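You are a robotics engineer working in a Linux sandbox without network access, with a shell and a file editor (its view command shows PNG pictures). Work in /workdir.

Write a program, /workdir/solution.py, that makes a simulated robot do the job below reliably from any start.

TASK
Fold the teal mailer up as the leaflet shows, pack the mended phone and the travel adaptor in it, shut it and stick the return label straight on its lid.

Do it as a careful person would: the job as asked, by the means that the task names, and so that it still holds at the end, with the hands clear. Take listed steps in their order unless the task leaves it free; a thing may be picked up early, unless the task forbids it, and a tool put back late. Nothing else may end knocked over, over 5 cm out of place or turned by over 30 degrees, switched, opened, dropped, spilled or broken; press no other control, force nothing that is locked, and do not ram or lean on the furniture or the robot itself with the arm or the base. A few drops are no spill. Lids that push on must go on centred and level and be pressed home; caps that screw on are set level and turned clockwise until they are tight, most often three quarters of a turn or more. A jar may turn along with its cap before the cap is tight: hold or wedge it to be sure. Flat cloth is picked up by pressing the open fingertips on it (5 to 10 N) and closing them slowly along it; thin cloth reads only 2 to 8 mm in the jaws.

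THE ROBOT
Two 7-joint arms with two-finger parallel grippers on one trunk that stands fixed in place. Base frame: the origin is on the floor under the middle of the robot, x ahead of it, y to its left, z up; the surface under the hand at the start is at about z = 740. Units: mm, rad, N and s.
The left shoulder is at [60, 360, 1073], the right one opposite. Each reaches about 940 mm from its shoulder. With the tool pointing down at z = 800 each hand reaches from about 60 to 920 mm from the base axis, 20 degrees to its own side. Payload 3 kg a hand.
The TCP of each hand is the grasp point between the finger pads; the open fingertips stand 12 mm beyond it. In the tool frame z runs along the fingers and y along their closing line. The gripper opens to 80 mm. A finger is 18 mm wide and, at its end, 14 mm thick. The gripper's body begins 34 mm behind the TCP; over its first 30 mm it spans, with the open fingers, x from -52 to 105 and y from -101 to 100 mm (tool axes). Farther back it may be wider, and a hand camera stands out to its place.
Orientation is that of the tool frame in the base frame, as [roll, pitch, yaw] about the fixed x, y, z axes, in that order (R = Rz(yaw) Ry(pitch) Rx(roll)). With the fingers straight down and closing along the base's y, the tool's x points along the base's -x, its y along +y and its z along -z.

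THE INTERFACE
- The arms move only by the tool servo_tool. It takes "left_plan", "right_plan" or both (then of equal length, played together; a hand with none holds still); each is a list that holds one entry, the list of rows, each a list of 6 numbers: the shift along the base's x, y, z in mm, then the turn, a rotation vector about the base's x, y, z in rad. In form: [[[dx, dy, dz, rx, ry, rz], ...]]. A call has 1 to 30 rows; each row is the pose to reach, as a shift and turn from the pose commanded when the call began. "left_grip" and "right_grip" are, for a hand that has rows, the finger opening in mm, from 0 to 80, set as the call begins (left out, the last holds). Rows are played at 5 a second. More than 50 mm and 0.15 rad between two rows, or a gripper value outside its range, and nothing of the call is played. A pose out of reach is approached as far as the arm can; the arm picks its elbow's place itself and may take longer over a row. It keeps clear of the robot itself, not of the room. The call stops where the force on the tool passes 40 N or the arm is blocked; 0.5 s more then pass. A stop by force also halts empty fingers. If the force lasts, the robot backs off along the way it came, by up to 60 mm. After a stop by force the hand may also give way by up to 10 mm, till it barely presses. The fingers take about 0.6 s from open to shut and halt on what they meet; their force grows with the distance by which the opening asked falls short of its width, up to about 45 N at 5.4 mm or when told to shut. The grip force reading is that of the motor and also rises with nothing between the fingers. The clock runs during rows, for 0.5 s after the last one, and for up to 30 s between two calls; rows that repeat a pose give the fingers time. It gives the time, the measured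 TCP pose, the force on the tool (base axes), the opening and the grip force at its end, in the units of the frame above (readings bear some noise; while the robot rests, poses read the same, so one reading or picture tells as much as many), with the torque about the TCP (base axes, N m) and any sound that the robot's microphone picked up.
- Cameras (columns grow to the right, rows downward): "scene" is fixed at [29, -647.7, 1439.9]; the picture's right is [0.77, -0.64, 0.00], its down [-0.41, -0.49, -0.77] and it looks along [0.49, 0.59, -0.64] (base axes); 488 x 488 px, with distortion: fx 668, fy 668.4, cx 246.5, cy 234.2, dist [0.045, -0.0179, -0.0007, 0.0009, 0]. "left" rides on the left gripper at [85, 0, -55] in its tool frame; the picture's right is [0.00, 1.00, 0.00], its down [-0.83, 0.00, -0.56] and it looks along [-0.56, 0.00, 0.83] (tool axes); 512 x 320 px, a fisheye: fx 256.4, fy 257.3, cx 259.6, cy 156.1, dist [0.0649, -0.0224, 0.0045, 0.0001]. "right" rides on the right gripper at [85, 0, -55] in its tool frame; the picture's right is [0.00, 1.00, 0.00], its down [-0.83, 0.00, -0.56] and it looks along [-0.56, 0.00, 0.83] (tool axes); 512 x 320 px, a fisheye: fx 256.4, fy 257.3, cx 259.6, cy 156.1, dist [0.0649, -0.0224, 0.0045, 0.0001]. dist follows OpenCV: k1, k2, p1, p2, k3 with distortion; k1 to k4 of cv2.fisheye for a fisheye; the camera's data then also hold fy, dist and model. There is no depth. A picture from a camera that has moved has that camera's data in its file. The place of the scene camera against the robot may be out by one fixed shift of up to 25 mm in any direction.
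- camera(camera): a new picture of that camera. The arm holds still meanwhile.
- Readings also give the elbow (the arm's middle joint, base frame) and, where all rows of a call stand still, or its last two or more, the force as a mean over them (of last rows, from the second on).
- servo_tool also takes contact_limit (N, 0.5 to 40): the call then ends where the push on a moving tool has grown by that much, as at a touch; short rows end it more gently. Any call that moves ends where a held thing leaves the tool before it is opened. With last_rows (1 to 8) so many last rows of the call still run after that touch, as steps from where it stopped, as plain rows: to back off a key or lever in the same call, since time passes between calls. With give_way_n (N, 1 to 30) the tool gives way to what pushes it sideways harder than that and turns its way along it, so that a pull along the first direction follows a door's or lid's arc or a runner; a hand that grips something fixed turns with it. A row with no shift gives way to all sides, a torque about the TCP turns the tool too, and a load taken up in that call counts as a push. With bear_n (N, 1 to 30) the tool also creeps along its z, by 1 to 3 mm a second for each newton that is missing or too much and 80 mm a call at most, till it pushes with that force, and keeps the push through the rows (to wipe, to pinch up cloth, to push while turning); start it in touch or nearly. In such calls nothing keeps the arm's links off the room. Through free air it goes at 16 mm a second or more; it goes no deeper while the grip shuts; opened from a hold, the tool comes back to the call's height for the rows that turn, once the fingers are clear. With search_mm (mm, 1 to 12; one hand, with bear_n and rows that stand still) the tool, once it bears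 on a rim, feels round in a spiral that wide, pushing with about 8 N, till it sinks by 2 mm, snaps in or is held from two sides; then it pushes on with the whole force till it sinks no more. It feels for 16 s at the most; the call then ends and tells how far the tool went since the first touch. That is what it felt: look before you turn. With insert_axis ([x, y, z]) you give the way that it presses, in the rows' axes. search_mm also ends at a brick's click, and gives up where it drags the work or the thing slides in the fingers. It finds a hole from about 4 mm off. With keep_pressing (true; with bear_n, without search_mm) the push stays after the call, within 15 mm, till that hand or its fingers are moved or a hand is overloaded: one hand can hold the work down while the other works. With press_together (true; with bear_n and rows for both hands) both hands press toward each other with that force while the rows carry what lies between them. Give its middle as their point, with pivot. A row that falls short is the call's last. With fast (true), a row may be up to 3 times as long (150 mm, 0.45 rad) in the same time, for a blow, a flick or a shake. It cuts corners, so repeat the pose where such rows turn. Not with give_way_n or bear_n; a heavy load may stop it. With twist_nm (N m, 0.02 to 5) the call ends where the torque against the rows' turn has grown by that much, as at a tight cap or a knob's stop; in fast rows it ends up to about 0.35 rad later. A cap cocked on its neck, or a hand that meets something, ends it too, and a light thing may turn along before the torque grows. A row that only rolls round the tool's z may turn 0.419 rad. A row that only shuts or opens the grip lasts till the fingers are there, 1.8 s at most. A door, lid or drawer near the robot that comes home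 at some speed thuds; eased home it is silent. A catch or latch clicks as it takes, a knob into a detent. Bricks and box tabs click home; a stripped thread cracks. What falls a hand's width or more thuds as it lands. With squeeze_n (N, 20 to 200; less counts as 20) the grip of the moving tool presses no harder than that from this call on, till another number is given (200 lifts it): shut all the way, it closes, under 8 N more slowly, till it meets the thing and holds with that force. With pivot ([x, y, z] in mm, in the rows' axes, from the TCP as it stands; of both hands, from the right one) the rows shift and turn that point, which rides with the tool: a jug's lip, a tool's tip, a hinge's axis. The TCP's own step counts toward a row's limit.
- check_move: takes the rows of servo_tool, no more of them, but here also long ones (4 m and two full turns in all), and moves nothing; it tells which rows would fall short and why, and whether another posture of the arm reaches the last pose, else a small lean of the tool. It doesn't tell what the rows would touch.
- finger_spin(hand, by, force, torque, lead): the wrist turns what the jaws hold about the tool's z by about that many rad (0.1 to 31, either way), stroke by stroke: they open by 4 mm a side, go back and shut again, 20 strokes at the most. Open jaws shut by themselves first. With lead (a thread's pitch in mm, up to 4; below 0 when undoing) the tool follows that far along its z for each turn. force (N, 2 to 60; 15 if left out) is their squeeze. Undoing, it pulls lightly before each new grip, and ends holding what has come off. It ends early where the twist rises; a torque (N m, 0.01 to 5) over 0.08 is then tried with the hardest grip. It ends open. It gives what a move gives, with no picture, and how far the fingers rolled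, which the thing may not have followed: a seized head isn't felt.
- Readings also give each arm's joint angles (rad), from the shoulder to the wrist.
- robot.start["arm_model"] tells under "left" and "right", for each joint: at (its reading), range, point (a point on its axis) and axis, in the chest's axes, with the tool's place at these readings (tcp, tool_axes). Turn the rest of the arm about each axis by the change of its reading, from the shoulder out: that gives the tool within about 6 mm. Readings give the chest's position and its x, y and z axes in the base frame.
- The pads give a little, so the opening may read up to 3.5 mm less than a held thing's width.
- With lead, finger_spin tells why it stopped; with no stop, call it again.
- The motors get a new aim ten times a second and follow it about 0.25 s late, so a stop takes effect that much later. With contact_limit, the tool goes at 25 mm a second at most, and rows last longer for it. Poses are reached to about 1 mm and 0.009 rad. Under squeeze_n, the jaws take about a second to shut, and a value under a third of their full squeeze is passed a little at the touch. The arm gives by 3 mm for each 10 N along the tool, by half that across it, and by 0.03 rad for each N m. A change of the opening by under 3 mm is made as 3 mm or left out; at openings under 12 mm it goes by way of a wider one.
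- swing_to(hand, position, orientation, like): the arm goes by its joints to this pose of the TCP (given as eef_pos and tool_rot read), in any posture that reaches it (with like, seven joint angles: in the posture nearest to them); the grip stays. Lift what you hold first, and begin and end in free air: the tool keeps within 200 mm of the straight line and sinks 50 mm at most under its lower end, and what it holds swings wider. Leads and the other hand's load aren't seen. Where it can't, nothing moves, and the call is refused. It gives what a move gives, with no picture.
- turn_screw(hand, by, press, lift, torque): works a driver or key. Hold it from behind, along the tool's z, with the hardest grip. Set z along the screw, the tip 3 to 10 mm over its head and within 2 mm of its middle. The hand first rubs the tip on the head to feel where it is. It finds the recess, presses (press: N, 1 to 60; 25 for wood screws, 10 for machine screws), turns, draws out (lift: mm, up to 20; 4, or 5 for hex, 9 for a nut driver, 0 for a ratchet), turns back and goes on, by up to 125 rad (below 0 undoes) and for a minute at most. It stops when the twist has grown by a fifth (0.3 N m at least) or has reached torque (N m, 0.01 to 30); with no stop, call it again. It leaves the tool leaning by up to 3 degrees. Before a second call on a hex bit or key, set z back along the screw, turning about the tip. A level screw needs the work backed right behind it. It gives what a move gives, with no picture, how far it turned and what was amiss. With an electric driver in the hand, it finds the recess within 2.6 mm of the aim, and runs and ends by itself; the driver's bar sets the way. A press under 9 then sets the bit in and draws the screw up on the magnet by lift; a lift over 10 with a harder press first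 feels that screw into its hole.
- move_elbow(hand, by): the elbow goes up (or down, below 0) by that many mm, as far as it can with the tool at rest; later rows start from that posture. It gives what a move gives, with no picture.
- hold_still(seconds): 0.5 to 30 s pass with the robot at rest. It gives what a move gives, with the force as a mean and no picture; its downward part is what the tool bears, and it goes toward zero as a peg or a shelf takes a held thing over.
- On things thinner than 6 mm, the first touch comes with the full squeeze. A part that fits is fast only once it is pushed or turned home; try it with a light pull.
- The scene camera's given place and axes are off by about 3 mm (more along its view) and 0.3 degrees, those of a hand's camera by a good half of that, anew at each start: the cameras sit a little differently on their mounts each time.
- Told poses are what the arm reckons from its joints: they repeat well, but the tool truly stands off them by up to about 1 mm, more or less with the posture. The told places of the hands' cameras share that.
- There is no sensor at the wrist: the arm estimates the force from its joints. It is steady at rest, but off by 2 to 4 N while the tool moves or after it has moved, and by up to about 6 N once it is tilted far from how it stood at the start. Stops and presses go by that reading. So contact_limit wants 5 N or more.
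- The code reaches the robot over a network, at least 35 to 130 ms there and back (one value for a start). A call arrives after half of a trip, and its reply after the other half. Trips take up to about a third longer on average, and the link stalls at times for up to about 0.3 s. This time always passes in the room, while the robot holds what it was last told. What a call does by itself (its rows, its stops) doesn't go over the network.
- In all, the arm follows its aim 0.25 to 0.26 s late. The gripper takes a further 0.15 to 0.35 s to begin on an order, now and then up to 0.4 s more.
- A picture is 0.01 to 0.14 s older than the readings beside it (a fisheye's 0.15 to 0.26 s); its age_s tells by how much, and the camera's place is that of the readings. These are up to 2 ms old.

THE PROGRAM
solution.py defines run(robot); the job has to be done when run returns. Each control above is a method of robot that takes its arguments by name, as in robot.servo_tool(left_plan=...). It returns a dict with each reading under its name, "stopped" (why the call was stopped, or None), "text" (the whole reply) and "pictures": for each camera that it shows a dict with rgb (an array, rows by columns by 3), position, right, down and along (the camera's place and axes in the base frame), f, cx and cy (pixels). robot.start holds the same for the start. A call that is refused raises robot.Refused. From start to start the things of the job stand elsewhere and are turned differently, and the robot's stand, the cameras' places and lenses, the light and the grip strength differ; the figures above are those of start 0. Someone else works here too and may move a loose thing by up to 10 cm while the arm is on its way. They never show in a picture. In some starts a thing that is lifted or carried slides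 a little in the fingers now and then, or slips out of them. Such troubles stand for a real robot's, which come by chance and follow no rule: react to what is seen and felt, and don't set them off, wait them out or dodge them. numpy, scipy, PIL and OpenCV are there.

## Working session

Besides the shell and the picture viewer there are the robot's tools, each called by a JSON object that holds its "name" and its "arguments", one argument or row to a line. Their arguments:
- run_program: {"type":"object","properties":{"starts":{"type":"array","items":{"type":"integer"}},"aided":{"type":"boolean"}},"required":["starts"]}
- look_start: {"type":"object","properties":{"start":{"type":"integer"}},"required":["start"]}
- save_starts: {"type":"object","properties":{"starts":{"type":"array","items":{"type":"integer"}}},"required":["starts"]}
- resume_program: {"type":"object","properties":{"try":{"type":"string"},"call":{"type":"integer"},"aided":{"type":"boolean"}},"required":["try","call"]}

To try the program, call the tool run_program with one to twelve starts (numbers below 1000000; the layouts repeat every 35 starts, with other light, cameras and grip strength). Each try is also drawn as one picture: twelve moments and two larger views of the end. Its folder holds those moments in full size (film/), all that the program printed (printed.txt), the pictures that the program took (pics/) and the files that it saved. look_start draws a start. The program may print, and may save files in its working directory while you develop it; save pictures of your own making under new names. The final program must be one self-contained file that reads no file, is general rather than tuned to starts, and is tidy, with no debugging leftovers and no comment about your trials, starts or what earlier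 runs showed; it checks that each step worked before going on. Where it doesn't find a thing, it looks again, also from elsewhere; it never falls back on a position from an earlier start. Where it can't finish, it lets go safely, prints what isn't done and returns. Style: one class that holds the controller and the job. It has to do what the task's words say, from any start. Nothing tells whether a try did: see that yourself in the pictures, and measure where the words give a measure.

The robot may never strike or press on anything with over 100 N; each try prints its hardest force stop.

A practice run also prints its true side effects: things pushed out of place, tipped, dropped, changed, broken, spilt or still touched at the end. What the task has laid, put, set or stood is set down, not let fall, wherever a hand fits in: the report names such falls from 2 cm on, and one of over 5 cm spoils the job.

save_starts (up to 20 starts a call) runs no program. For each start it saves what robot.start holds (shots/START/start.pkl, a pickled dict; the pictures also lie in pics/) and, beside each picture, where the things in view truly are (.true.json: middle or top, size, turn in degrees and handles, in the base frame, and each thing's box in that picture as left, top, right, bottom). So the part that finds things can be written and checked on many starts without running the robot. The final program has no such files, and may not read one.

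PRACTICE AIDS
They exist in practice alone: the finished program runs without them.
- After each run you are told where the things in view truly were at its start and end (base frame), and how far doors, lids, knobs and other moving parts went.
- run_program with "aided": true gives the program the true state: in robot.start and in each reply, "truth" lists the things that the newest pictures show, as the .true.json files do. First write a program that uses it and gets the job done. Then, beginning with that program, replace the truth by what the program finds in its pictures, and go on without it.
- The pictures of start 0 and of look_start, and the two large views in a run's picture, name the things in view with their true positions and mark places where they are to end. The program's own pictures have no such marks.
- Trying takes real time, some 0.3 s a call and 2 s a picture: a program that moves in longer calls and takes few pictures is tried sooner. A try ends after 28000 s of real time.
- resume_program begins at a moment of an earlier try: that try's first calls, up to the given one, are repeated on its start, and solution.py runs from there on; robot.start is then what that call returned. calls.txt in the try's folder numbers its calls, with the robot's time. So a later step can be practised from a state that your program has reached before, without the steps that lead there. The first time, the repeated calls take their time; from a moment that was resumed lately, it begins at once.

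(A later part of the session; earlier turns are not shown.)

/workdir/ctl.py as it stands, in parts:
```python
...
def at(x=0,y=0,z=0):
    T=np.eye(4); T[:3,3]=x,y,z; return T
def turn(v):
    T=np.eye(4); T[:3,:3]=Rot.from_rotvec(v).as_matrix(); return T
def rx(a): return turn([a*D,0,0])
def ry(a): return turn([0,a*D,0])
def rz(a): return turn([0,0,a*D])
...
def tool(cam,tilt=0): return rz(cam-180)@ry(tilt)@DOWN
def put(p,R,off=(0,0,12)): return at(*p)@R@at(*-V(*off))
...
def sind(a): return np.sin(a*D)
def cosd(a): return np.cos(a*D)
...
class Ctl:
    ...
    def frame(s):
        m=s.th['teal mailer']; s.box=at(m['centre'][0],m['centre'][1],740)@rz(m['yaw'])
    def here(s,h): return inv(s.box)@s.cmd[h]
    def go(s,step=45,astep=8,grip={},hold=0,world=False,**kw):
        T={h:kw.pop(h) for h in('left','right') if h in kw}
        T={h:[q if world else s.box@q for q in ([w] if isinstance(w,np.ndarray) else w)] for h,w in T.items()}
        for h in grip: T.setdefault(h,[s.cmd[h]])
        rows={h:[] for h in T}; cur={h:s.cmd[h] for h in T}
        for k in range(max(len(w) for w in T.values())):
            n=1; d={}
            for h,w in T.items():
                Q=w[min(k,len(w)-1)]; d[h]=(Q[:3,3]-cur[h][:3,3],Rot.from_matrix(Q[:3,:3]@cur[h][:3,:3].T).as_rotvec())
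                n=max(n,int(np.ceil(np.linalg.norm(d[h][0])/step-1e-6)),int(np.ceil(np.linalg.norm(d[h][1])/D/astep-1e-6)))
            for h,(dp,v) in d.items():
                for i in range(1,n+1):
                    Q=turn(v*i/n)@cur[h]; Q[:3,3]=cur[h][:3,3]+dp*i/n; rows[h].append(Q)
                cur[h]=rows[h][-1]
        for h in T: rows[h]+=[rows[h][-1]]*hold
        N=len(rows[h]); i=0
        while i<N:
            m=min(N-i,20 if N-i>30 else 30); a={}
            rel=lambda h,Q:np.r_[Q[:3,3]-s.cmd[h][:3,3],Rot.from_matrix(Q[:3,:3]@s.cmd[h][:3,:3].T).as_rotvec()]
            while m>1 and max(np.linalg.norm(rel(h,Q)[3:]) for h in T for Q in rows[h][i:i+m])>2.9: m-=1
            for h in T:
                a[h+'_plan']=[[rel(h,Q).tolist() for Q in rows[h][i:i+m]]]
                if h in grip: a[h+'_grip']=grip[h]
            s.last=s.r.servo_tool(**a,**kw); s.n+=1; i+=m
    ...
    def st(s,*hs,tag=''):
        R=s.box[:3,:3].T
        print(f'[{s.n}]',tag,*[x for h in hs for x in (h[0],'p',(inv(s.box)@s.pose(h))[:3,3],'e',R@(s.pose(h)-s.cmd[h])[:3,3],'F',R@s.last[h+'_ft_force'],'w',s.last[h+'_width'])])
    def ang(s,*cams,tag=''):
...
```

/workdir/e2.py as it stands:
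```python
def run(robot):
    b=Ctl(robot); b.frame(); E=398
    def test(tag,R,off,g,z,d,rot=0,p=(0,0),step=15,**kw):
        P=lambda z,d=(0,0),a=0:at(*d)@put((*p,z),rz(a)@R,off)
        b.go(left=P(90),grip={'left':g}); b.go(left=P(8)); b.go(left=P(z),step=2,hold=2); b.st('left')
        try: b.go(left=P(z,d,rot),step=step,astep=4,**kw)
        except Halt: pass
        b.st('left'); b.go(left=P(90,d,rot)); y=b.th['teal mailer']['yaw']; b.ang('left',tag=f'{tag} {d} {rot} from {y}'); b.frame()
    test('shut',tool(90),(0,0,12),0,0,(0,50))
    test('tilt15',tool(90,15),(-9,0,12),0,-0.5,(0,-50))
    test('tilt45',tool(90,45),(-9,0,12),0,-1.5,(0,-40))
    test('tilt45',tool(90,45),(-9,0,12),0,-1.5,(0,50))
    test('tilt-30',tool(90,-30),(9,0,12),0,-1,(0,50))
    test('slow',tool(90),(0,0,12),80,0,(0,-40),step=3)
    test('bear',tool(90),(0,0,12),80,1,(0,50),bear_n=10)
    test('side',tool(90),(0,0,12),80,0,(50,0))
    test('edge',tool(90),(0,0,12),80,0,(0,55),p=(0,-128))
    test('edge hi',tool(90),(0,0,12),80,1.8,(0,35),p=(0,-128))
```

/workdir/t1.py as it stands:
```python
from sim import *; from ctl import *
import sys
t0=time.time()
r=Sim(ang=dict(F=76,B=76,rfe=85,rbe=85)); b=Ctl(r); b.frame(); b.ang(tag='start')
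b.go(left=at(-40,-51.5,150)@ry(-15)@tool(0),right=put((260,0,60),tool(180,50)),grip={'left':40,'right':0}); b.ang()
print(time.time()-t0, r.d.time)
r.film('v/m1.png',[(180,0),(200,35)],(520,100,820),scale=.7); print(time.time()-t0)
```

{"name": "run_program", "arguments": {
  "starts": [7],
  "aided": true
}}

```text
start 7: the program crashed; ended at 16 s after 13 calls; force stops 0; side effects: none; picture: runs/023_start7/film.png
truly, at the start (base frame, mm): teal mailer middle [679.0, 139.0, 741.0], turned 77.0 degrees; mended phone middle [676.0, 495.0, 748.0], turned 45.0 degrees; teal mailer inside top [675.0, 140.0, 743.0], turned 77.0 degrees; travel adaptor middle [489.0, 369.0, 751.0], turned 130.0 degrees; return label middle [573.0, -215.0, 815.0], turned -112.0 degrees; label feeder middle [621.0, -234.0, 777.0], turned -112.0 degrees; teal mailer left inner wall middle [636.0, -45.0, 741.0], turned to -0.0 degrees (shut 90.0, open 0.0); teal mailer left wall top middle [644.0, -12.0, 741.0], turned to -0.0 degrees (shut 90.0, open 0.0); teal mailer left outer wall middle [651.0, 22.0, 741.0], turned to -0.0 degrees (shut 90.0, open 0.0); teal mailer left back ear middle [575.0, 53.0, 741.0], turned to 0.0 degrees (shut 90.0, open 0.0); teal mailer left front ear middle [734.0, 16.0, 741.0], turned to -0.0 degrees (shut 90.0, open 0.0); teal mailer left lid wing middle [496.0, 79.0, 741.0], turned to 0.0 degrees (shut 90.0, open 0.0); teal mailer tuck flap middle [443.0, 194.0, 741.0], turned to -0.0 degrees (shut 90.0, open 0.0); teal mailer right lid wing middle [541.0, 274.0, 741.0], turned to 0.0 degrees (shut 90.0, open 0.0); teal mailer back wall middle [598.0, 158.0, 741.0], turned to -0.0 degrees (shut 90.0, open 0.0); teal mailer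 front wall middle [759.0, 120.0, 741.0], turned to 0.0 degrees (shut 90.0, open 0.0)
truly, at the end (base frame, mm): teal mailer middle [683.0, 138.0, 742.0], turned 77.0 degrees; mended phone middle [676.0, 495.0, 748.0], turned 45.0 degrees; teal mailer inside top [679.0, 138.0, 743.0], turned 77.0 degrees; travel adaptor middle [489.0, 369.0, 751.0], turned 130.0 degrees; return label middle [573.0, -215.0, 815.0], turned -112.0 degrees; teal mailer front wall middle [764.0, 119.0, 742.0], turned to 0.0 degrees (shut 90.0, open 0.0); teal mailer back wall middle [602.0, 157.0, 742.0], turned to 0.0 degrees (shut 90.0, open 0.0); teal mailer right outer wall middle [711.0, 254.0, 742.0], turned to 0.0 degrees (shut 90.0, open 0.0); teal mailer left outer wall middle [656.0, 21.0, 742.0], turned to 0.0 degrees (shut 90.0, open 0.0); teal mailer right front ear middle [787.0, 224.0, 742.0], turned to 0.0 degrees (shut 90.0, open 0.0); teal mailer left front ear middle [738.0, 14.0, 742.0], turned to 0.0 degrees (shut 90.0, open 0.0); teal mailer right back ear middle [628.0, 261.0, 742.0], turned to 0.0 degrees (shut 90.0, open 0.0); teal mailer left back ear middle [579.0, 52.0, 742.0], turned to 0.0 degrees (shut 90.0, open 0.0); teal mailer right wall top middle [719.0, 288.0, 742.0], turned to 0.0 degrees (shut 90.0, open 0.0); teal mailer left wall top middle [648.0, -13.0, 742.0], turned to 0.0 degrees (shut 90.0, open 0.0); teal mailer lid middle [523.0, 175.0, 742.0], turned to -0.0 degrees (shut 90.0, open 0.0)
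truly, parts that move: teal mailer left inner wall turns from 90 (shut) to 0 (open) degrees: -0 at the start, -0 to -0 on the way, -0 at the end; teal mailer left wall top turns from 90 (shut) to 0 (open) degrees: -0 at the start, -0 to -0 on the way, 0 at the end; teal mailer left outer wall turns from 90 (shut) to 0 (open) degrees: -0 at the start, -0 to -0 on the way, 0 at the end; teal mailer left back ear turns from 90 (shut) to 0 (open) degrees: 0 at the start, 0 to 0 on the way, 0 at the end; teal mailer left front ear turns from 90 (shut) to 0 (open) degrees: -0 at the start, -0 to -0 on the way, 0 at the end; teal mailer left lid wing turns from 90 (shut) to 0 (open) degrees: 0 at the start, 0 to 0 on the way, 0 at the end; teal mailer tuck flap turns from 90 (shut) to 0 (open) degrees: -0 at the start, -0 to -0 on the way, -0 at the end; teal mailer right lid wing turns from 90 (shut) to 0 (open) degrees: 0 at the start, 0 to 0 on the way, 0 at the end
[3]  l p [-0.5 -0.6 15.7] e [-0.5 -0.6  3.7] F [0.5 3.9 9.2] w 0.0
[4]  l p [-0.2 48.2 15.8] e [-0.2 -1.8  3.8] F [ 2.5 -2.7  6. ] w 0.0
[6] shut (0, 50) 0 from 77.0 | base [-0.7 29.6  2. ] yaw 77.0 tilt 0
[9]  l p [-0.3  4.4 17.6] e [-0.3 -1.1  4.2] F [1.2 2.3 8.9] w 0.0
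[10]  l p [ -0.  -44.3  17.5] e [-0.   0.1  4.1] F [-0.7  4.5  7.1] w 0.0
[12] tilt15 (0, -50) 0 from 77.0 | base [  0.6 -33.7   2. ] yaw 77.0 tilt 0
   # 13 ['left hand out of reach, approached as far as the arm can: row 4 (row 4: the arm is stretched; short by 0.0 mm and 0.14 rad)']
Traceback (most recent call last):
  File "solution.py", line 90, in run
    test('tilt45',tool(90,45),(-9,0,12),0,-1.5,(0,-40))
    ~~~~^^^^^^^^^^^^^^^^^^^^^^^^^^^^^^^^^^^^^^^^^^^^^^^
  File "solution.py", line 84, in test
    b.go(left=P(90),grip={'left':g}); b.go(left=P(8)); b.go(left=P(z),step=2,hold=2); b.st('left')
    ~~~~^^^^^^^^^^^^^^^^^^^^^^^^^^^^
  File "solution.py", line 60, in go
    if short or 'contact_limit' not in kw: raise Halt(s.last['stopped'])
                                           ^^^^^^^^^^^^^^^^^^^^^^^^^^^^^
<run_path>.Halt: None
```

```bash
cd /workdir; cat $(ls -d runs/* | tail -1)/printed.txt | cut -c1-200
```

```text
[3]  l p [-0.5 -0.6 15.7] e [-0.5 -0.6  3.7] F [0.5 3.9 9.2] w 0.0
[4]  l p [-0.2 48.2 15.8] e [-0.2 -1.8  3.8] F [ 2.5 -2.7  6. ] w 0.0
[6] shut (0, 50) 0 from 77.0 | base [-0.7 29.6  2. ] yaw 77.0 tilt 0
[9]  l p [-0.3  4.4 17.6] e [-0.3 -1.1  4.2] F [1.2 2.3 8.9] w 0.0
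[10]  l p [ -0.  -44.3  17.5] e [-0.   0.1  4.1] F [-0.7  4.5  7.1] w 0.0
[12] tilt15 (0, -50) 0 from 77.0 | base [  0.6 -33.7   2. ] yaw 77.0 tilt 0
   # 13 ['left hand out of reach, approached as far as the arm can: row 4 (row 4: the arm is stretched; short by 0.0 mm and 0.14 rad)']
Traceback (most recent call last):
  File "solution.py", line 90, in run
    test('tilt45',tool(90,45),(-9,0,12),0,-1.5,(0,-40))
    ~~~~^^^^^^^^^^^^^^^^^^^^^^^^^^^^^^^^^^^^^^^^^^^^^^^
  File "solution.py", line 84, in test
    b.go(left=P(90),grip={'left':g}); b.go(left=P(8)); b.go(left=P(z),step=2,hold=2); b.st('left')
    ~~~~^^^^^^^^^^^^^^^^^^^^^^^^^^^^
  File "solution.py", line 60, in go
    if short or 'contact_limit' not in kw: raise Halt(s.last['stopped'])
                                           ^^^^^^^^^^^^^^^^^^^^^^^^^^^^^
<run_path>.Halt: None
```

```bash
cd /workdir; python3 - <<'E'
s=open('e2.py').read()
s=s[:s.index("    test('shut'")]+'''    test('slow',tool(90),(0,0,12),80,0,(0,40),step=2.5)
    test('bear',tool(90),(0,0,12),80,1,(0,50),bear_n=10)
    test('fast',tool(90),(0,0,12),80,0,(0,-90),step=45)
    test('edge',tool(90),(0,0,12),80,0,(0,55),p=(0,-128))
    test('edge hi',tool(90),(0,0,12),80,1.8,(0,35),p=(0,-128))
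    test('tilt45',tool(180,45),(-9,0,12),0,-1.5,(0,-50))
    test('tilt45x',tool(180,45),(-9,0,12),0,-1.5,(50,0))
    test('ear',tool(90),(0,0,12),0,0,(-50,0),p=(108,83))
    test('roll',ry(15)@tool(90),(0,14,12),0,-1,(0,50))
'''
open('e2.py','w').write(s)
E
cat ctl.py e2.py > solution.py
```

```text
(no output)
```

{"name": "run_program", "arguments": {
  "starts": [7],
  "aided": true
}}

```text
start 7: the program crashed; ended at 19 s after 14 calls; force stops 1, the hardest at 47 N; side effects: ret box is still touched; picture: runs/024_start7/film.png
truly, at the start (base frame, mm): teal mailer middle [679.0, 139.0, 741.0], turned 77.0 degrees; mended phone middle [676.0, 495.0, 748.0], turned 45.0 degrees; teal mailer inside top [675.0, 140.0, 743.0], turned 77.0 degrees; travel adaptor middle [489.0, 369.0, 751.0], turned 130.0 degrees; return label middle [573.0, -215.0, 815.0], turned -112.0 degrees; label feeder middle [621.0, -234.0, 777.0], turned -112.0 degrees; teal mailer left inner wall middle [636.0, -45.0, 741.0], turned to -0.0 degrees (shut 90.0, open 0.0); teal mailer left wall top middle [644.0, -12.0, 741.0], turned to -0.0 degrees (shut 90.0, open 0.0); teal mailer left outer wall middle [651.0, 22.0, 741.0], turned to -0.0 degrees (shut 90.0, open 0.0); teal mailer left back ear middle [575.0, 53.0, 741.0], turned to 0.0 degrees (shut 90.0, open 0.0); teal mailer left front ear middle [734.0, 16.0, 741.0], turned to -0.0 degrees (shut 90.0, open 0.0); teal mailer left lid wing middle [496.0, 79.0, 741.0], turned to 0.0 degrees (shut 90.0, open 0.0); teal mailer tuck flap middle [443.0, 194.0, 741.0], turned to -0.0 degrees (shut 90.0, open 0.0); teal mailer right lid wing middle [541.0, 274.0, 741.0], turned to 0.0 degrees (shut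 90.0, open 0.0); teal mailer back wall middle [598.0, 158.0, 741.0], turned to -0.0 degrees (shut 90.0, open 0.0); teal mailer front wall middle [759.0, 120.0, 741.0], turned to 0.0 degrees (shut 90.0, open 0.0)
truly, at the end (base frame, mm): teal mailer middle [616.0, 153.0, 742.0], turned 77.0 degrees; mended phone middle [676.0, 495.0, 748.0], turned 45.0 degrees; teal mailer inside top [612.0, 154.0, 743.0], turned 77.0 degrees; travel adaptor middle [489.0, 369.0, 751.0], turned 130.0 degrees; return label middle [573.0, -215.0, 815.0], turned -112.0 degrees; teal mailer back wall middle [535.0, 172.0, 741.0], turned to 0.0 degrees (shut 90.0, open 0.0); teal mailer front wall middle [697.0, 134.0, 742.0], turned to 0.1 degrees (shut 90.0, open 0.0); teal mailer right outer wall middle [643.0, 270.0, 742.0], turned to 0.0 degrees (shut 90.0, open 0.0); teal mailer left outer wall middle [589.0, 36.0, 742.0], turned to 0.0 degrees (shut 90.0, open 0.0); teal mailer right back ear middle [561.0, 276.0, 742.0], turned to 0.0 degrees (shut 90.0, open 0.0); teal mailer left back ear middle [512.0, 66.0, 742.0], turned to 0.0 degrees (shut 90.0, open 0.0); teal mailer right front ear middle [720.0, 239.0, 742.0], turned to 0.0 degrees (shut 90.0, open 0.0); teal mailer left front ear middle [671.0, 30.0, 742.0], turned to 0.0 degrees (shut 90.0, open 0.0); teal mailer right wall top middle [651.0, 304.0, 742.0], turned to -0.0 degrees (shut 90.0, open 0.0); teal mailer left wall top middle [581.0, 2.0, 742.0], turned to 0.0 degrees (shut 90.0, open 0.0); teal mailer lid middle [456.0, 190.0, 742.0], turned to 0.0 degrees (shut 90.0, open 0.0)
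truly, parts that move: teal mailer left inner wall turns from 90 (shut) to 0 (open) degrees: -0 at the start, -0 to -0 on the way, -0 at the end; teal mailer left wall top turns from 90 (shut) to 0 (open) degrees: -0 at the start, -0 to -0 on the way, 0 at the end; teal mailer left outer wall turns from 90 (shut) to 0 (open) degrees: -0 at the start, -0 to -0 on the way, 0 at the end; teal mailer left back ear turns from 90 (shut) to 0 (open) degrees: 0 at the start, 0 to 0 on the way, 0 at the end; teal mailer left front ear turns from 90 (shut) to 0 (open) degrees: -0 at the start, -0 to -0 on the way, 0 at the end; teal mailer left lid wing turns from 90 (shut) to 0 (open) degrees: 0 at the start, 0 to 0 on the way, 0 at the end; teal mailer tuck flap turns from 90 (shut) to 0 (open) degrees: -0 at the start, -0 to -0 on the way, -0 at the end; teal mailer right lid wing turns from 90 (shut) to 0 (open) degrees: 0 at the start, 0 to 0 on the way, 0 at the end
[3]  l p [-0.1 -0.5 15.7] e [-0.1 -0.5  3.7] F [0.5 2.8 8.4] w 80.0
[4]  l p [ 0.2 38.2 15.8] e [ 0.2 -1.8  3.8] F [ 1.  -1.3 10.6] w 80.0
[6] slow (0, 40) 0 from 77.0 | base [-0.7 29.6  2. ] yaw 77.0 tilt 0
[9]  l p [ 0.2 -0.8 15.8] e [ 0.2 -0.8  2.8] F [-0.1  2.2  6. ] w 80.0
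[10]  l p [-0.5 47.2 15.8] e [0. 0. 0.] F [-0.1 -1.2 10.5] w 80.0
[12] bear (0, 50) 0 from 77.0 | base [ 0.1 34.9  1. ] yaw 77.0 tilt 0
   # 14 ['stopped in row 2 (left hand): the force on the tool passed its limit at 47 N (the readings are from after the stop); the commanded pose is now the measured one']
Traceback (most recent call last):
  File "solution.py", line 90, in run
    test('fast',tool(90),(0,0,12),80,0,(0,-90),step=45)
    ~~~~^^^^^^^^^^^^^^^^^^^^^^^^^^^^^^^^^^^^^^^^^^^^^^^
  File "solution.py", line 84, in test
    b.go(left=P(90),grip={'left':g}); b.go(left=P(8)); b.go(left=P(z),step=2,hold=2); b.st('left')
                                      ~~~~^^^^^^^^^^^
  File "solution.py", line 60, in go
    if short or 'contact_limit' not in kw: raise Halt(s.last['stopped'])
                                           ^^^^^^^^^^^^^^^^^^^^^^^^^^^^^
<run_path>.Halt: stopped in row 2 (left hand): the force on the tool passed its limit at 47 N (the readings are from after the stop); the commanded pose is now the measured one
```

```bash
cd /workdir; python3 - <<'E'
s=open('ctl.py').read()
old=s[s.index("        rows={h:[] for h in T}; cur"):s.index("        for h in T: rows[h]+=")]
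new='''        K=max(len(w) for w in T.values()); T={h:[s.cmd[h]]+w+[w[-1]]*(K-len(w)) for h,w in T.items()}
        d={h:[(b[:3,3]-a[:3,3],Rot.from_matrix(b[:3,:3]@a[:3,:3].T).as_rotvec()) for a,b in zip(w,w[1:])] for h,w in T.items()}
        cost=np.max([[max(np.linalg.norm(p)/step,np.linalg.norm(v)/D/astep,1e-6) for p,v in w] for w in d.values()],0); cum=np.r_[0,np.cumsum(cost)]
        tail=[0.12,0.3,0.6] if ease and np.linalg.norm([w[-1][0] for w in d.values()],axis=1).max()/cost[-1]>12 else []
        left=np.r_[0,np.cumsum(tail)]; left=left[left<cum[-1]]; n=int(np.ceil(cum[-1]-left[-1]-1e-6)) or 1
        us=np.r_[np.linspace(0,cum[-1]-left[-1],n+1)[1:-1],cum[-1]-left[::-1]]; rows={h:[] for h in T}
        for u in us:
            k=min(np.searchsorted(cum,u,'right')-1,K-1); t=(u-cum[k])/cost[k]
            for h in T:
                Q=turn(d[h][k][1]*t)@T[h][k]; Q[:3,3]=T[h][k][:3,3]+d[h][k][0]*t; rows[h].append(Q)
'''
s=s.replace(old,new).replace("hold=0,world=False,**kw","hold=0,world=False,ease=True,**kw").replace("N=len(rows[h]); i=0","N=len(us)+hold; i=0")
open('ctl.py','w').write(s)
s=open('e2.py').read()
s=s.replace("    test('slow',tool(90),(0,0,12),80,0,(0,40),step=2.5)\n    test('bear',tool(90),(0,0,12),80,1,(0,50),bear_n=10)\n    test('fast',tool(90),(0,0,12),80,0,(0,-90),step=45)\n","")
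open('e2.py','w').write(s)
E
python3 t1.py; cat ctl.py e2.py > solution.py
```

```text
[1] start B=75 F=76 rbe=85 rfe=85 | base [-0.   0.   1.5] yaw -90.0 tilt 0 | 
[3]  B=75 F=76 rbe=85 rfe=85 | base [0.  0.  1.6] yaw -90.0 tilt 0 | 
0.6020047664642334 3.7999999999996925
0.9510581493377686
```

{"name": "run_program", "arguments": {
  "starts": [7],
  "aided": true
}}

```text
start 7: the program ran to its end; ended at 53 s after 36 calls; force stops 0; side effects: none; picture: runs/025_start7/film.png
truly, at the start (base frame, mm): teal mailer middle [679.0, 139.0, 741.0], turned 77.0 degrees; mended phone middle [676.0, 495.0, 748.0], turned 45.0 degrees; teal mailer inside top [675.0, 140.0, 743.0], turned 77.0 degrees; travel adaptor middle [489.0, 369.0, 751.0], turned 130.0 degrees; return label middle [573.0, -215.0, 815.0], turned -112.0 degrees; label feeder middle [621.0, -234.0, 777.0], turned -112.0 degrees; teal mailer left inner wall middle [636.0, -45.0, 741.0], turned to -0.0 degrees (shut 90.0, open 0.0); teal mailer left wall top middle [644.0, -12.0, 741.0], turned to -0.0 degrees (shut 90.0, open 0.0); teal mailer left outer wall middle [651.0, 22.0, 741.0], turned to -0.0 degrees (shut 90.0, open 0.0); teal mailer left back ear middle [575.0, 53.0, 741.0], turned to 0.0 degrees (shut 90.0, open 0.0); teal mailer left front ear middle [734.0, 16.0, 741.0], turned to -0.0 degrees (shut 90.0, open 0.0); teal mailer left lid wing middle [496.0, 79.0, 741.0], turned to 0.0 degrees (shut 90.0, open 0.0); teal mailer tuck flap middle [443.0, 194.0, 741.0], turned to -0.0 degrees (shut 90.0, open 0.0); teal mailer right lid wing middle [541.0, 274.0, 741.0], turned to 0.0 degrees (shut 90.0, open 0.0); teal mailer back wall middle [598.0, 158.0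, 741.0], turned to -0.0 degrees (shut 90.0, open 0.0); teal mailer front wall middle [759.0, 120.0, 741.0], turned to 0.0 degrees (shut 90.0, open 0.0)
truly, at the end (base frame, mm): teal mailer middle [601.0, 156.0, 742.0], turned 81.0 degrees; mended phone middle [676.0, 495.0, 748.0], turned 45.0 degrees; teal mailer inside top [597.0, 157.0, 743.0], turned 81.0 degrees; travel adaptor middle [487.0, 373.0, 751.0], turned 125.0 degrees; return label middle [573.0, -215.0, 815.0], turned -112.0 degrees; teal mailer back wall middle [519.0, 170.0, 742.0], turned to -0.0 degrees (shut 90.0, open 0.0); teal mailer front wall middle [682.0, 142.0, 742.0], turned to 0.0 degrees (shut 90.0, open 0.0); teal mailer left outer wall middle [581.0, 38.0, 742.0], turned to 0.0 degrees (shut 90.0, open 0.0); teal mailer left back ear middle [502.0, 63.0, 742.0], turned to 0.0 degrees (shut 90.0, open 0.0); teal mailer left front ear middle [663.0, 36.0, 742.0], turned to 0.0 degrees (shut 90.0, open 0.0); teal mailer right outer wall middle [620.0, 274.0, 742.0], turned to 0.0 degrees (shut 90.0, open 0.0); teal mailer right back ear middle [538.0, 275.0, 742.0], turned to 0.0 degrees (shut 90.0, open 0.0); teal mailer left wall top middle [575.0, 3.0, 742.0], turned to 0.0 degrees (shut 90.0, open 0.0); teal mailer right front ear middle [699.0, 249.0, 742.0], turned to 0.0 degrees (shut 90.0, open 0.0); teal mailer lid middle [438.0, 183.0, 742.0], turned to -0.0 degrees (shut 90.0, open 0.0); teal mailer right wall top middle [626.0, 309.0, 742.0], turned to 0.0 degrees (shut 90.0, open 0.0)
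truly, parts that move: teal mailer left inner wall turns from 90 (shut) to 0 (open) degrees: -0 at the start, -0 to -0 on the way, 0 at the end; teal mailer left wall top turns from 90 (shut) to 0 (open) degrees: -0 at the start, -0 to -0 on the way, 0 at the end; teal mailer left outer wall turns from 90 (shut) to 0 (open) degrees: -0 at the start, -0 to -0 on the way, 0 at the end; teal mailer left back ear turns from 90 (shut) to 0 (open) degrees: 0 at the start, 0 to 0 on the way, 0 at the end; teal mailer left front ear turns from 90 (shut) to 0 (open) degrees: -0 at the start, -0 to -0 on the way, 0 at the end; teal mailer left lid wing turns from 90 (shut) to 0 (open) degrees: 0 at the start, 0 to 0 on the way, 0 at the end; teal mailer tuck flap turns from 90 (shut) to 0 (open) degrees: -0 at the start, -0 to -0 on the way, -0 at the end; teal mailer right lid wing turns from 90 (shut) to 0 (open) degrees: 0 at the start, 0 to 0 on the way, 0 at the end
[3]  l p [   0.  -128.2   12.9] e [ 0.  -0.2  0.9] F [-1.4 -0.   2.1] w 80.0
[4]  l p [ -0.1 -72.8  12.9] e [-0.1  0.2  0.9] F [ 0.6 -0.2  4.3] w 80.0
[6] edge (0, 55) 0 from 77.0 | base [-0.  53.4  2. ] yaw 77.0 tilt 0
[9]  l p [  -0.4 -127.8   14. ] e [-0.4  0.2  0.2] F [-0.2  1.1  0. ] w 80.0
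[10]  l p [  0.3 -93.2  14.3] e [ 0.3 -0.2  0.5] F [-0.8  0.   0.8] w 80.0
[12] edge hi (0, 35) 0 from 77.0 | base [-0.2 31.8  2. ] yaw 77.0 tilt 0
[15]  l p [ 2.1 -0.1 18. ] e [-0.  -0.1  4.7] F [-2.2  2.8 13.4] w 0.0
[16]  l p [  2.5 -50.1  18.1] e [ 0.4 -0.1  4.8] F [-1.4  4.4 10.6] w 0.0
[18] tilt45 (0, -50) 0 from 77.0 | base [ -1.3 -43.4   2. ] yaw 77.0 tilt 0
[21]  l p [ 2.1 -0.  18.1] e [-0.1 -0.   4.8] F [-3.6  3.7 14.1] w 0.0
[22]  l p [49.8 -1.2 18.2] e [-2.4 -1.2  4.9] F [-4.8  1.5 12.4] w 0.0
[24] tilt45x (50, 0) 0 from 77.0 | base [37.3 -1.6  1. ] yaw 79.0 tilt 0
[27]  l p [107.8  82.6  15.8] e [-0.2 -0.4  3.8] F [0.2 2.8 9.7] w 0.0
[28]  l p [59.2 82.4 15.6] e [ 1.2 -0.6  3.6] F [ 3.   2.1 12.3] w 0.0
[30] ear (-50, 0) 0 from 79.0 | base [-34.9  -3.7   2. ] yaw 80.0 tilt 0
[33]  l p [-10.4  -0.4  17.9] e [ 0.  -0.4  3.7] F [0.5 5.2 7.9] w 0.0
[34]  l p [-10.   48.2  17.9] e [ 0.4 -1.8  3.7] F [-2.7 -3.1  6.9] w 0.0
[36] roll (0, 50) 0 from 80.0 | base [ 0.2 44.7  2. ] yaw 81.0 tilt 0
```

```bash
cd /workdir; cat > e2.py <<'E'
def run(robot):
    b=Ctl(robot); b.frame(); E=398
    R=tool(90); P=lambda z,y=-128:put((0,y,z),R)
    b.go(left=P(150)); b.go(left=P(9)); b.go(left=P(1),step=2); b.go(left=P(1,-123),step=5)
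    b.box=at(E+108,139,740)@rz(90); b.go(left=P(1,-123),step=15,astep=4); b.go(left=P(150,-20)); b.ang('left'); b.frame()
    RL=tool(60,-35)
    b.go(left=put((30,195,120),RL,(9,0,12)),grip={'left':0,'right':0})
    RH=tool(-20,45); H=lambda z:put((-60,80,z),RH,(-9,0,12))
    RH=tool(0,45)
    b.go(right=H(150)); b.go(right=H(9)); b.go(right=H(-3),step=2); b.st('right')
    b.go(left=put((30,195,10),RL,(9,0,12)))
    Q=lambda a:put((30,114.5+85*cosd(a)-1.5*sind(a),1.5+85*sind(a)+1.5*cosd(a)),RL,(9,0,12))
    a0=0
    for a in(-15,-30,-45,-60,-72):
        b.go(left=[Q(x) for x in np.arange(a0,a-1,-3)],step=5,hold=1); b.st('left',tag=a); b.ang('left'); a0=a
    b.go(left=[Q(x) for x in np.arange(a0,-14,5)],step=8,hold=1); b.ang('left')
E
cat ctl.py e2.py > solution.py
```

```text
(no output)
```

{"name": "run_program", "arguments": {
  "starts": [7],
  "aided": true
}}

```text
start 7: the program crashed; ended at 17 s after 8 calls; force stops 0; side effects: none; picture: runs/026_start7/film.png
truly, at the start (base frame, mm): teal mailer middle [679.0, 139.0, 741.0], turned 77.0 degrees; mended phone middle [676.0, 495.0, 748.0], turned 45.0 degrees; teal mailer inside top [675.0, 140.0, 743.0], turned 77.0 degrees; travel adaptor middle [489.0, 369.0, 751.0], turned 130.0 degrees; return label middle [573.0, -215.0, 815.0], turned -112.0 degrees; label feeder middle [621.0, -234.0, 777.0], turned -112.0 degrees; teal mailer left inner wall middle [636.0, -45.0, 741.0], turned to -0.0 degrees (shut 90.0, open 0.0); teal mailer left wall top middle [644.0, -12.0, 741.0], turned to -0.0 degrees (shut 90.0, open 0.0); teal mailer left outer wall middle [651.0, 22.0, 741.0], turned to -0.0 degrees (shut 90.0, open 0.0); teal mailer left back ear middle [575.0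, 53.0, 741.0], turned to 0.0 degrees (shut 90.0, open 0.0); teal mailer left front ear middle [734.0, 16.0, 741.0], turned to -0.0 degrees (shut 90.0, open 0.0); teal mailer left lid wing middle [496.0, 79.0, 741.0], turned to 0.0 degrees (shut 90.0, open 0.0); teal mailer tuck flap middle [443.0, 194.0, 741.0], turned to -0.0 degrees (shut 90.0, open 0.0); teal mailer right lid wing middle [541.0, 274.0, 741.0], turned to 0.0 degrees (shut 90.0, open 0.0); teal mailer back wall middle [598.0, 158.0, 741.0], turned to -0.0 degrees (shut 90.0, open 0.0); teal mailer front wall middle [759.0, 120.0, 741.0], turned to 0.0 degrees (shut 90.0, open 0.0)
truly, at the end (base frame, mm): teal mailer middle [475.0, 145.0, 742.0], turned 88.0 degrees; mended phone middle [676.0, 495.0, 748.0], turned 45.0 degrees; teal mailer inside top [471.0, 145.0, 743.0], turned 88.0 degrees; travel adaptor middle [442.0, 394.0, 751.0], turned 120.0 degrees; return label middle [573.0, -215.0, 815.0], turned -112.0 degrees; teal mailer lid middle [311.0, 151.0, 741.0], turned to 0.0 degrees (shut 90.0, open 0.0); teal mailer right lid wing middle [315.0, 251.0, 741.0], turned to 0.0 degrees (shut 90.0, open 0.0); teal mailer back wall middle [392.0, 148.0, 741.0], turned to -0.1 degrees (shut 90.0, open 0.0); teal mailer tuck flap middle [233.0, 154.0, 741.0], turned to 0.0 degrees (shut 90.0, open 0.0); teal mailer right back ear middle [398.0, 256.0, 742.0], turned to 0.0 degrees (shut 90.0, open 0.0); teal mailer left lid wing middle [307.0, 51.0, 741.0], turned to 0.0 degrees (shut 90.0, open 0.0); teal mailer left back ear middle [390.0, 41.0, 741.0], turned to 0.0 degrees (shut 90.0, open 0.0); teal mailer right outer wall middle [480.0, 265.0, 742.0], turned to 0.0 degrees (shut 90.0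, open 0.0); label feeder middle [621.0, -234.0, 777.0], turned -112.0 degrees; teal mailer right wall top middle [481.0, 300.0, 742.0], turned to 0.0 degrees (shut 90.0, open 0.0); teal mailer left outer wall middle [471.0, 25.0, 742.0], turned to -0.0 degrees (shut 90.0, open 0.0)
truly, parts that move: teal mailer left inner wall turns from 90 (shut) to 0 (open) degrees: -0 at the start, -0 to -0 on the way, 0 at the end; teal mailer left wall top turns from 90 (shut) to 0 (open) degrees: -0 at the start, -0 to -0 on the way, 0 at the end; teal mailer left outer wall turns from 90 (shut) to 0 (open) degrees: -0 at the start, -0 to -0 on the way, -0 at the end; teal mailer left back ear turns from 90 (shut) to 0 (open) degrees: 0 at the start, 0 to 0 on the way, 0 at the end; teal mailer left front ear turns from 90 (shut) to 0 (open) degrees: -0 at the start, -0 to -0 on the way, -0 at the end; teal mailer left lid wing turns from 90 (shut) to 0 (open) degrees: 0 at the start, 0 to 0 on the way, 0 at the end; teal mailer tuck flap turns from 90 (shut) to 0 (open) degrees: -0 at the start, -0 to -0 on the way, 0 at the end; teal mailer right lid wing turns from 90 (shut) to 0 (open) degrees: 0 at the start, 0 to 0 on the way, 0 at the end
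[7]  | base [ 6. 31.  2.] yaw 88.0 tilt 0
   # 8 ["left hand out of reach, approached as far as the arm can: row 6 (row 6: the arm would meet the robot's body; short by 19.0 mm and 0.052 rad)"]
Traceback (most recent call last):
  File "solution.py", line 86, in run
    b.go(left=put((30,195,120),RL,(9,0,12)),grip={'left':0,'right':0})
    ~~~~^^^^^^^^^^^^^^^^^^^^^^^^^^^^^^^^^^^^^^^^^^^^^^^^^^^^^^^^^^^^^^
  File "solution.py", line 60, in go
    if short or 'contact_limit' not in kw: raise Halt(s.last['stopped'])
                                           ^^^^^^^^^^^^^^^^^^^^^^^^^^^^^
<run_path>.Halt: None
```

```bash
cd /workdir; cat > e2.py <<'E'
def run(robot):
    b=Ctl(robot); b.box=at(475,145,740)@rz(88)
    RL=rx(-10)@ry(10)@tool(90); UO=(9,0,12)
    b.go(left=put((30,195,120),RL,UO),grip={'left':0,'right':0})
    H=lambda z:put((-60,60,z),RH,(-9,0,12)); RH=tool(0,45)
    b.go(right=H(150)); b.go(right=H(9)); b.go(right=H(-3),step=2); b.st('right')
    b.go(left=put((30,195,12),RL,UO))
    Q=lambda a:put((30,114.5+80*cosd(a)-1.5*sind(a),1.5+80*sind(a)+1.5*cosd(a)),RL,UO)
    a0=0
    for a in(-15,-30,-45,-60,-72):
        b.go(left=[Q(x) for x in np.arange(a0,a-1,-3)],step=5,hold=1); b.st('left',tag=a); b.ang('left'); a0=a
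    b.go(left=[Q(x) for x in np.arange(a0,-14,5)],step=8,hold=1); b.ang('left')
E
cat ctl.py e2.py > solution.py
```

```text
(no output)
```

{"name": "resume_program", "arguments": {
  "try": "026_start7",
  "call": 6,
  "aided": true
}}

```text
start 7: the program crashed; ended at 15 s after 1 calls; force stops 0; side effects: none; picture: runs/027_start7/film.png
truly, at the start (base frame, mm): teal mailer middle [679.0, 139.0, 741.0], turned 77.0 degrees; mended phone middle [676.0, 495.0, 748.0], turned 45.0 degrees; teal mailer inside top [675.0, 140.0, 743.0], turned 77.0 degrees; travel adaptor middle [489.0, 369.0, 751.0], turned 130.0 degrees; return label middle [573.0, -215.0, 815.0], turned -112.0 degrees; label feeder middle [621.0, -234.0, 777.0], turned -112.0 degrees; teal mailer left inner wall middle [636.0, -45.0, 741.0], turned to -0.0 degrees (shut 90.0, open 0.0); teal mailer left wall top middle [644.0, -12.0, 741.0], turned to -0.0 degrees (shut 90.0, open 0.0); teal mailer left outer wall middle [651.0, 22.0, 741.0], turned to -0.0 degrees (shut 90.0, open 0.0); teal mailer left back ear middle [575.0, 53.0, 741.0], turned to 0.0 degrees (shut 90.0, open 0.0); teal mailer left front ear middle [734.0, 16.0, 741.0], turned to -0.0 degrees (shut 90.0, open 0.0); teal mailer left lid wing middle [496.0, 79.0, 741.0], turned to 0.0 degrees (shut 90.0, open 0.0); teal mailer tuck flap middle [443.0, 194.0, 741.0], turned to -0.0 degrees (shut 90.0, open 0.0); teal mailer right lid wing middle [541.0, 274.0, 741.0], turned to 0.0 degrees (shut 90.0, open 0.0); teal mailer back wall middle [598.0, 158.0, 741.0], turned to -0.0 degrees (shut 90.0, open 0.0); teal mailer front wall middle [759.0, 120.0, 741.0], turned to 0.0 degrees (shut 90.0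, open 0.0)
truly, at the end (base frame, mm): teal mailer middle [475.0, 145.0, 742.0], turned 88.0 degrees; mended phone middle [676.0, 495.0, 748.0], turned 45.0 degrees; teal mailer inside top [471.0, 145.0, 743.0], turned 88.0 degrees; travel adaptor middle [442.0, 394.0, 751.0], turned 120.0 degrees; return label middle [573.0, -215.0, 815.0], turned -112.0 degrees; teal mailer lid middle [311.0, 151.0, 741.0], turned to 0.0 degrees (shut 90.0, open 0.0); teal mailer right lid wing middle [315.0, 251.0, 741.0], turned to 0.0 degrees (shut 90.0, open 0.0); teal mailer tuck flap middle [233.0, 154.0, 741.0], turned to 0.0 degrees (shut 90.0, open 0.0); teal mailer back wall middle [392.0, 148.0, 741.0], turned to -0.1 degrees (shut 90.0, open 0.0); teal mailer right back ear middle [398.0, 256.0, 742.0], turned to 0.0 degrees (shut 90.0, open 0.0); teal mailer left lid wing middle [307.0, 51.0, 741.0], turned to 0.0 degrees (shut 90.0, open 0.0); teal mailer left back ear middle [390.0, 41.0, 741.0], turned to 0.0 degrees (shut 90.0, open 0.0); label feeder middle [621.0, -234.0, 777.0], turned -112.0 degrees; teal mailer right outer wall middle [480.0, 265.0, 742.0], turned to 0.0 degrees (shut 90.0, open 0.0); teal mailer right wall top middle [481.0, 300.0, 742.0], turned to 0.0 degrees (shut 90.0, open 0.0); teal mailer left outer wall middle [471.0, 25.0, 742.0], turned to -0.0 degrees (shut 90.0, open 0.0)
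truly, parts that move: teal mailer left inner wall turns from 90 (shut) to 0 (open) degrees: -0 at the start, -0 to -0 on the way, 0 at the end; teal mailer left wall top turns from 90 (shut) to 0 (open) degrees: -0 at the start, -0 to -0 on the way, 0 at the end; teal mailer left outer wall turns from 90 (shut) to 0 (open) degrees: -0 at the start, -0 to -0 on the way, -0 at the end; teal mailer left back ear turns from 90 (shut) to 0 (open) degrees: 0 at the start, 0 to 0 on the way, 0 at the end; teal mailer left front ear turns from 90 (shut) to 0 (open) degrees: -0 at the start, -0 to -0 on the way, -0 at the end; teal mailer left lid wing turns from 90 (shut) to 0 (open) degrees: 0 at the start, 0 to 0 on the way, 0 at the end; teal mailer tuck flap turns from 90 (shut) to 0 (open) degrees: -0 at the start, -0 to -0 on the way, 0 at the end; teal mailer right lid wing turns from 90 (shut) to 0 (open) degrees: 0 at the start, 0 to 0 on the way, 0 at the end
   # 1 ['left hand out of reach, approached as far as the arm can: row 7 (row 7: joint 4 at its end (1 is at the shoulder); short by 6.0 mm and 0.0 rad)']
Traceback (most recent call last):
  File "solution.py", line 83, in run
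    b.go(left=put((30,195,120),RL,UO),grip={'left':0,'right':0})
    ~~~~^^^^^^^^^^^^^^^^^^^^^^^^^^^^^^^^^^^^^^^^^^^^^^^^^^^^^^^^
  File "solution.py", line 60, in go
    if short or 'contact_limit' not in kw: raise Halt(s.last['stopped'])
                                           ^^^^^^^^^^^^^^^^^^^^^^^^^^^^^
<run_path>.Halt: None
```

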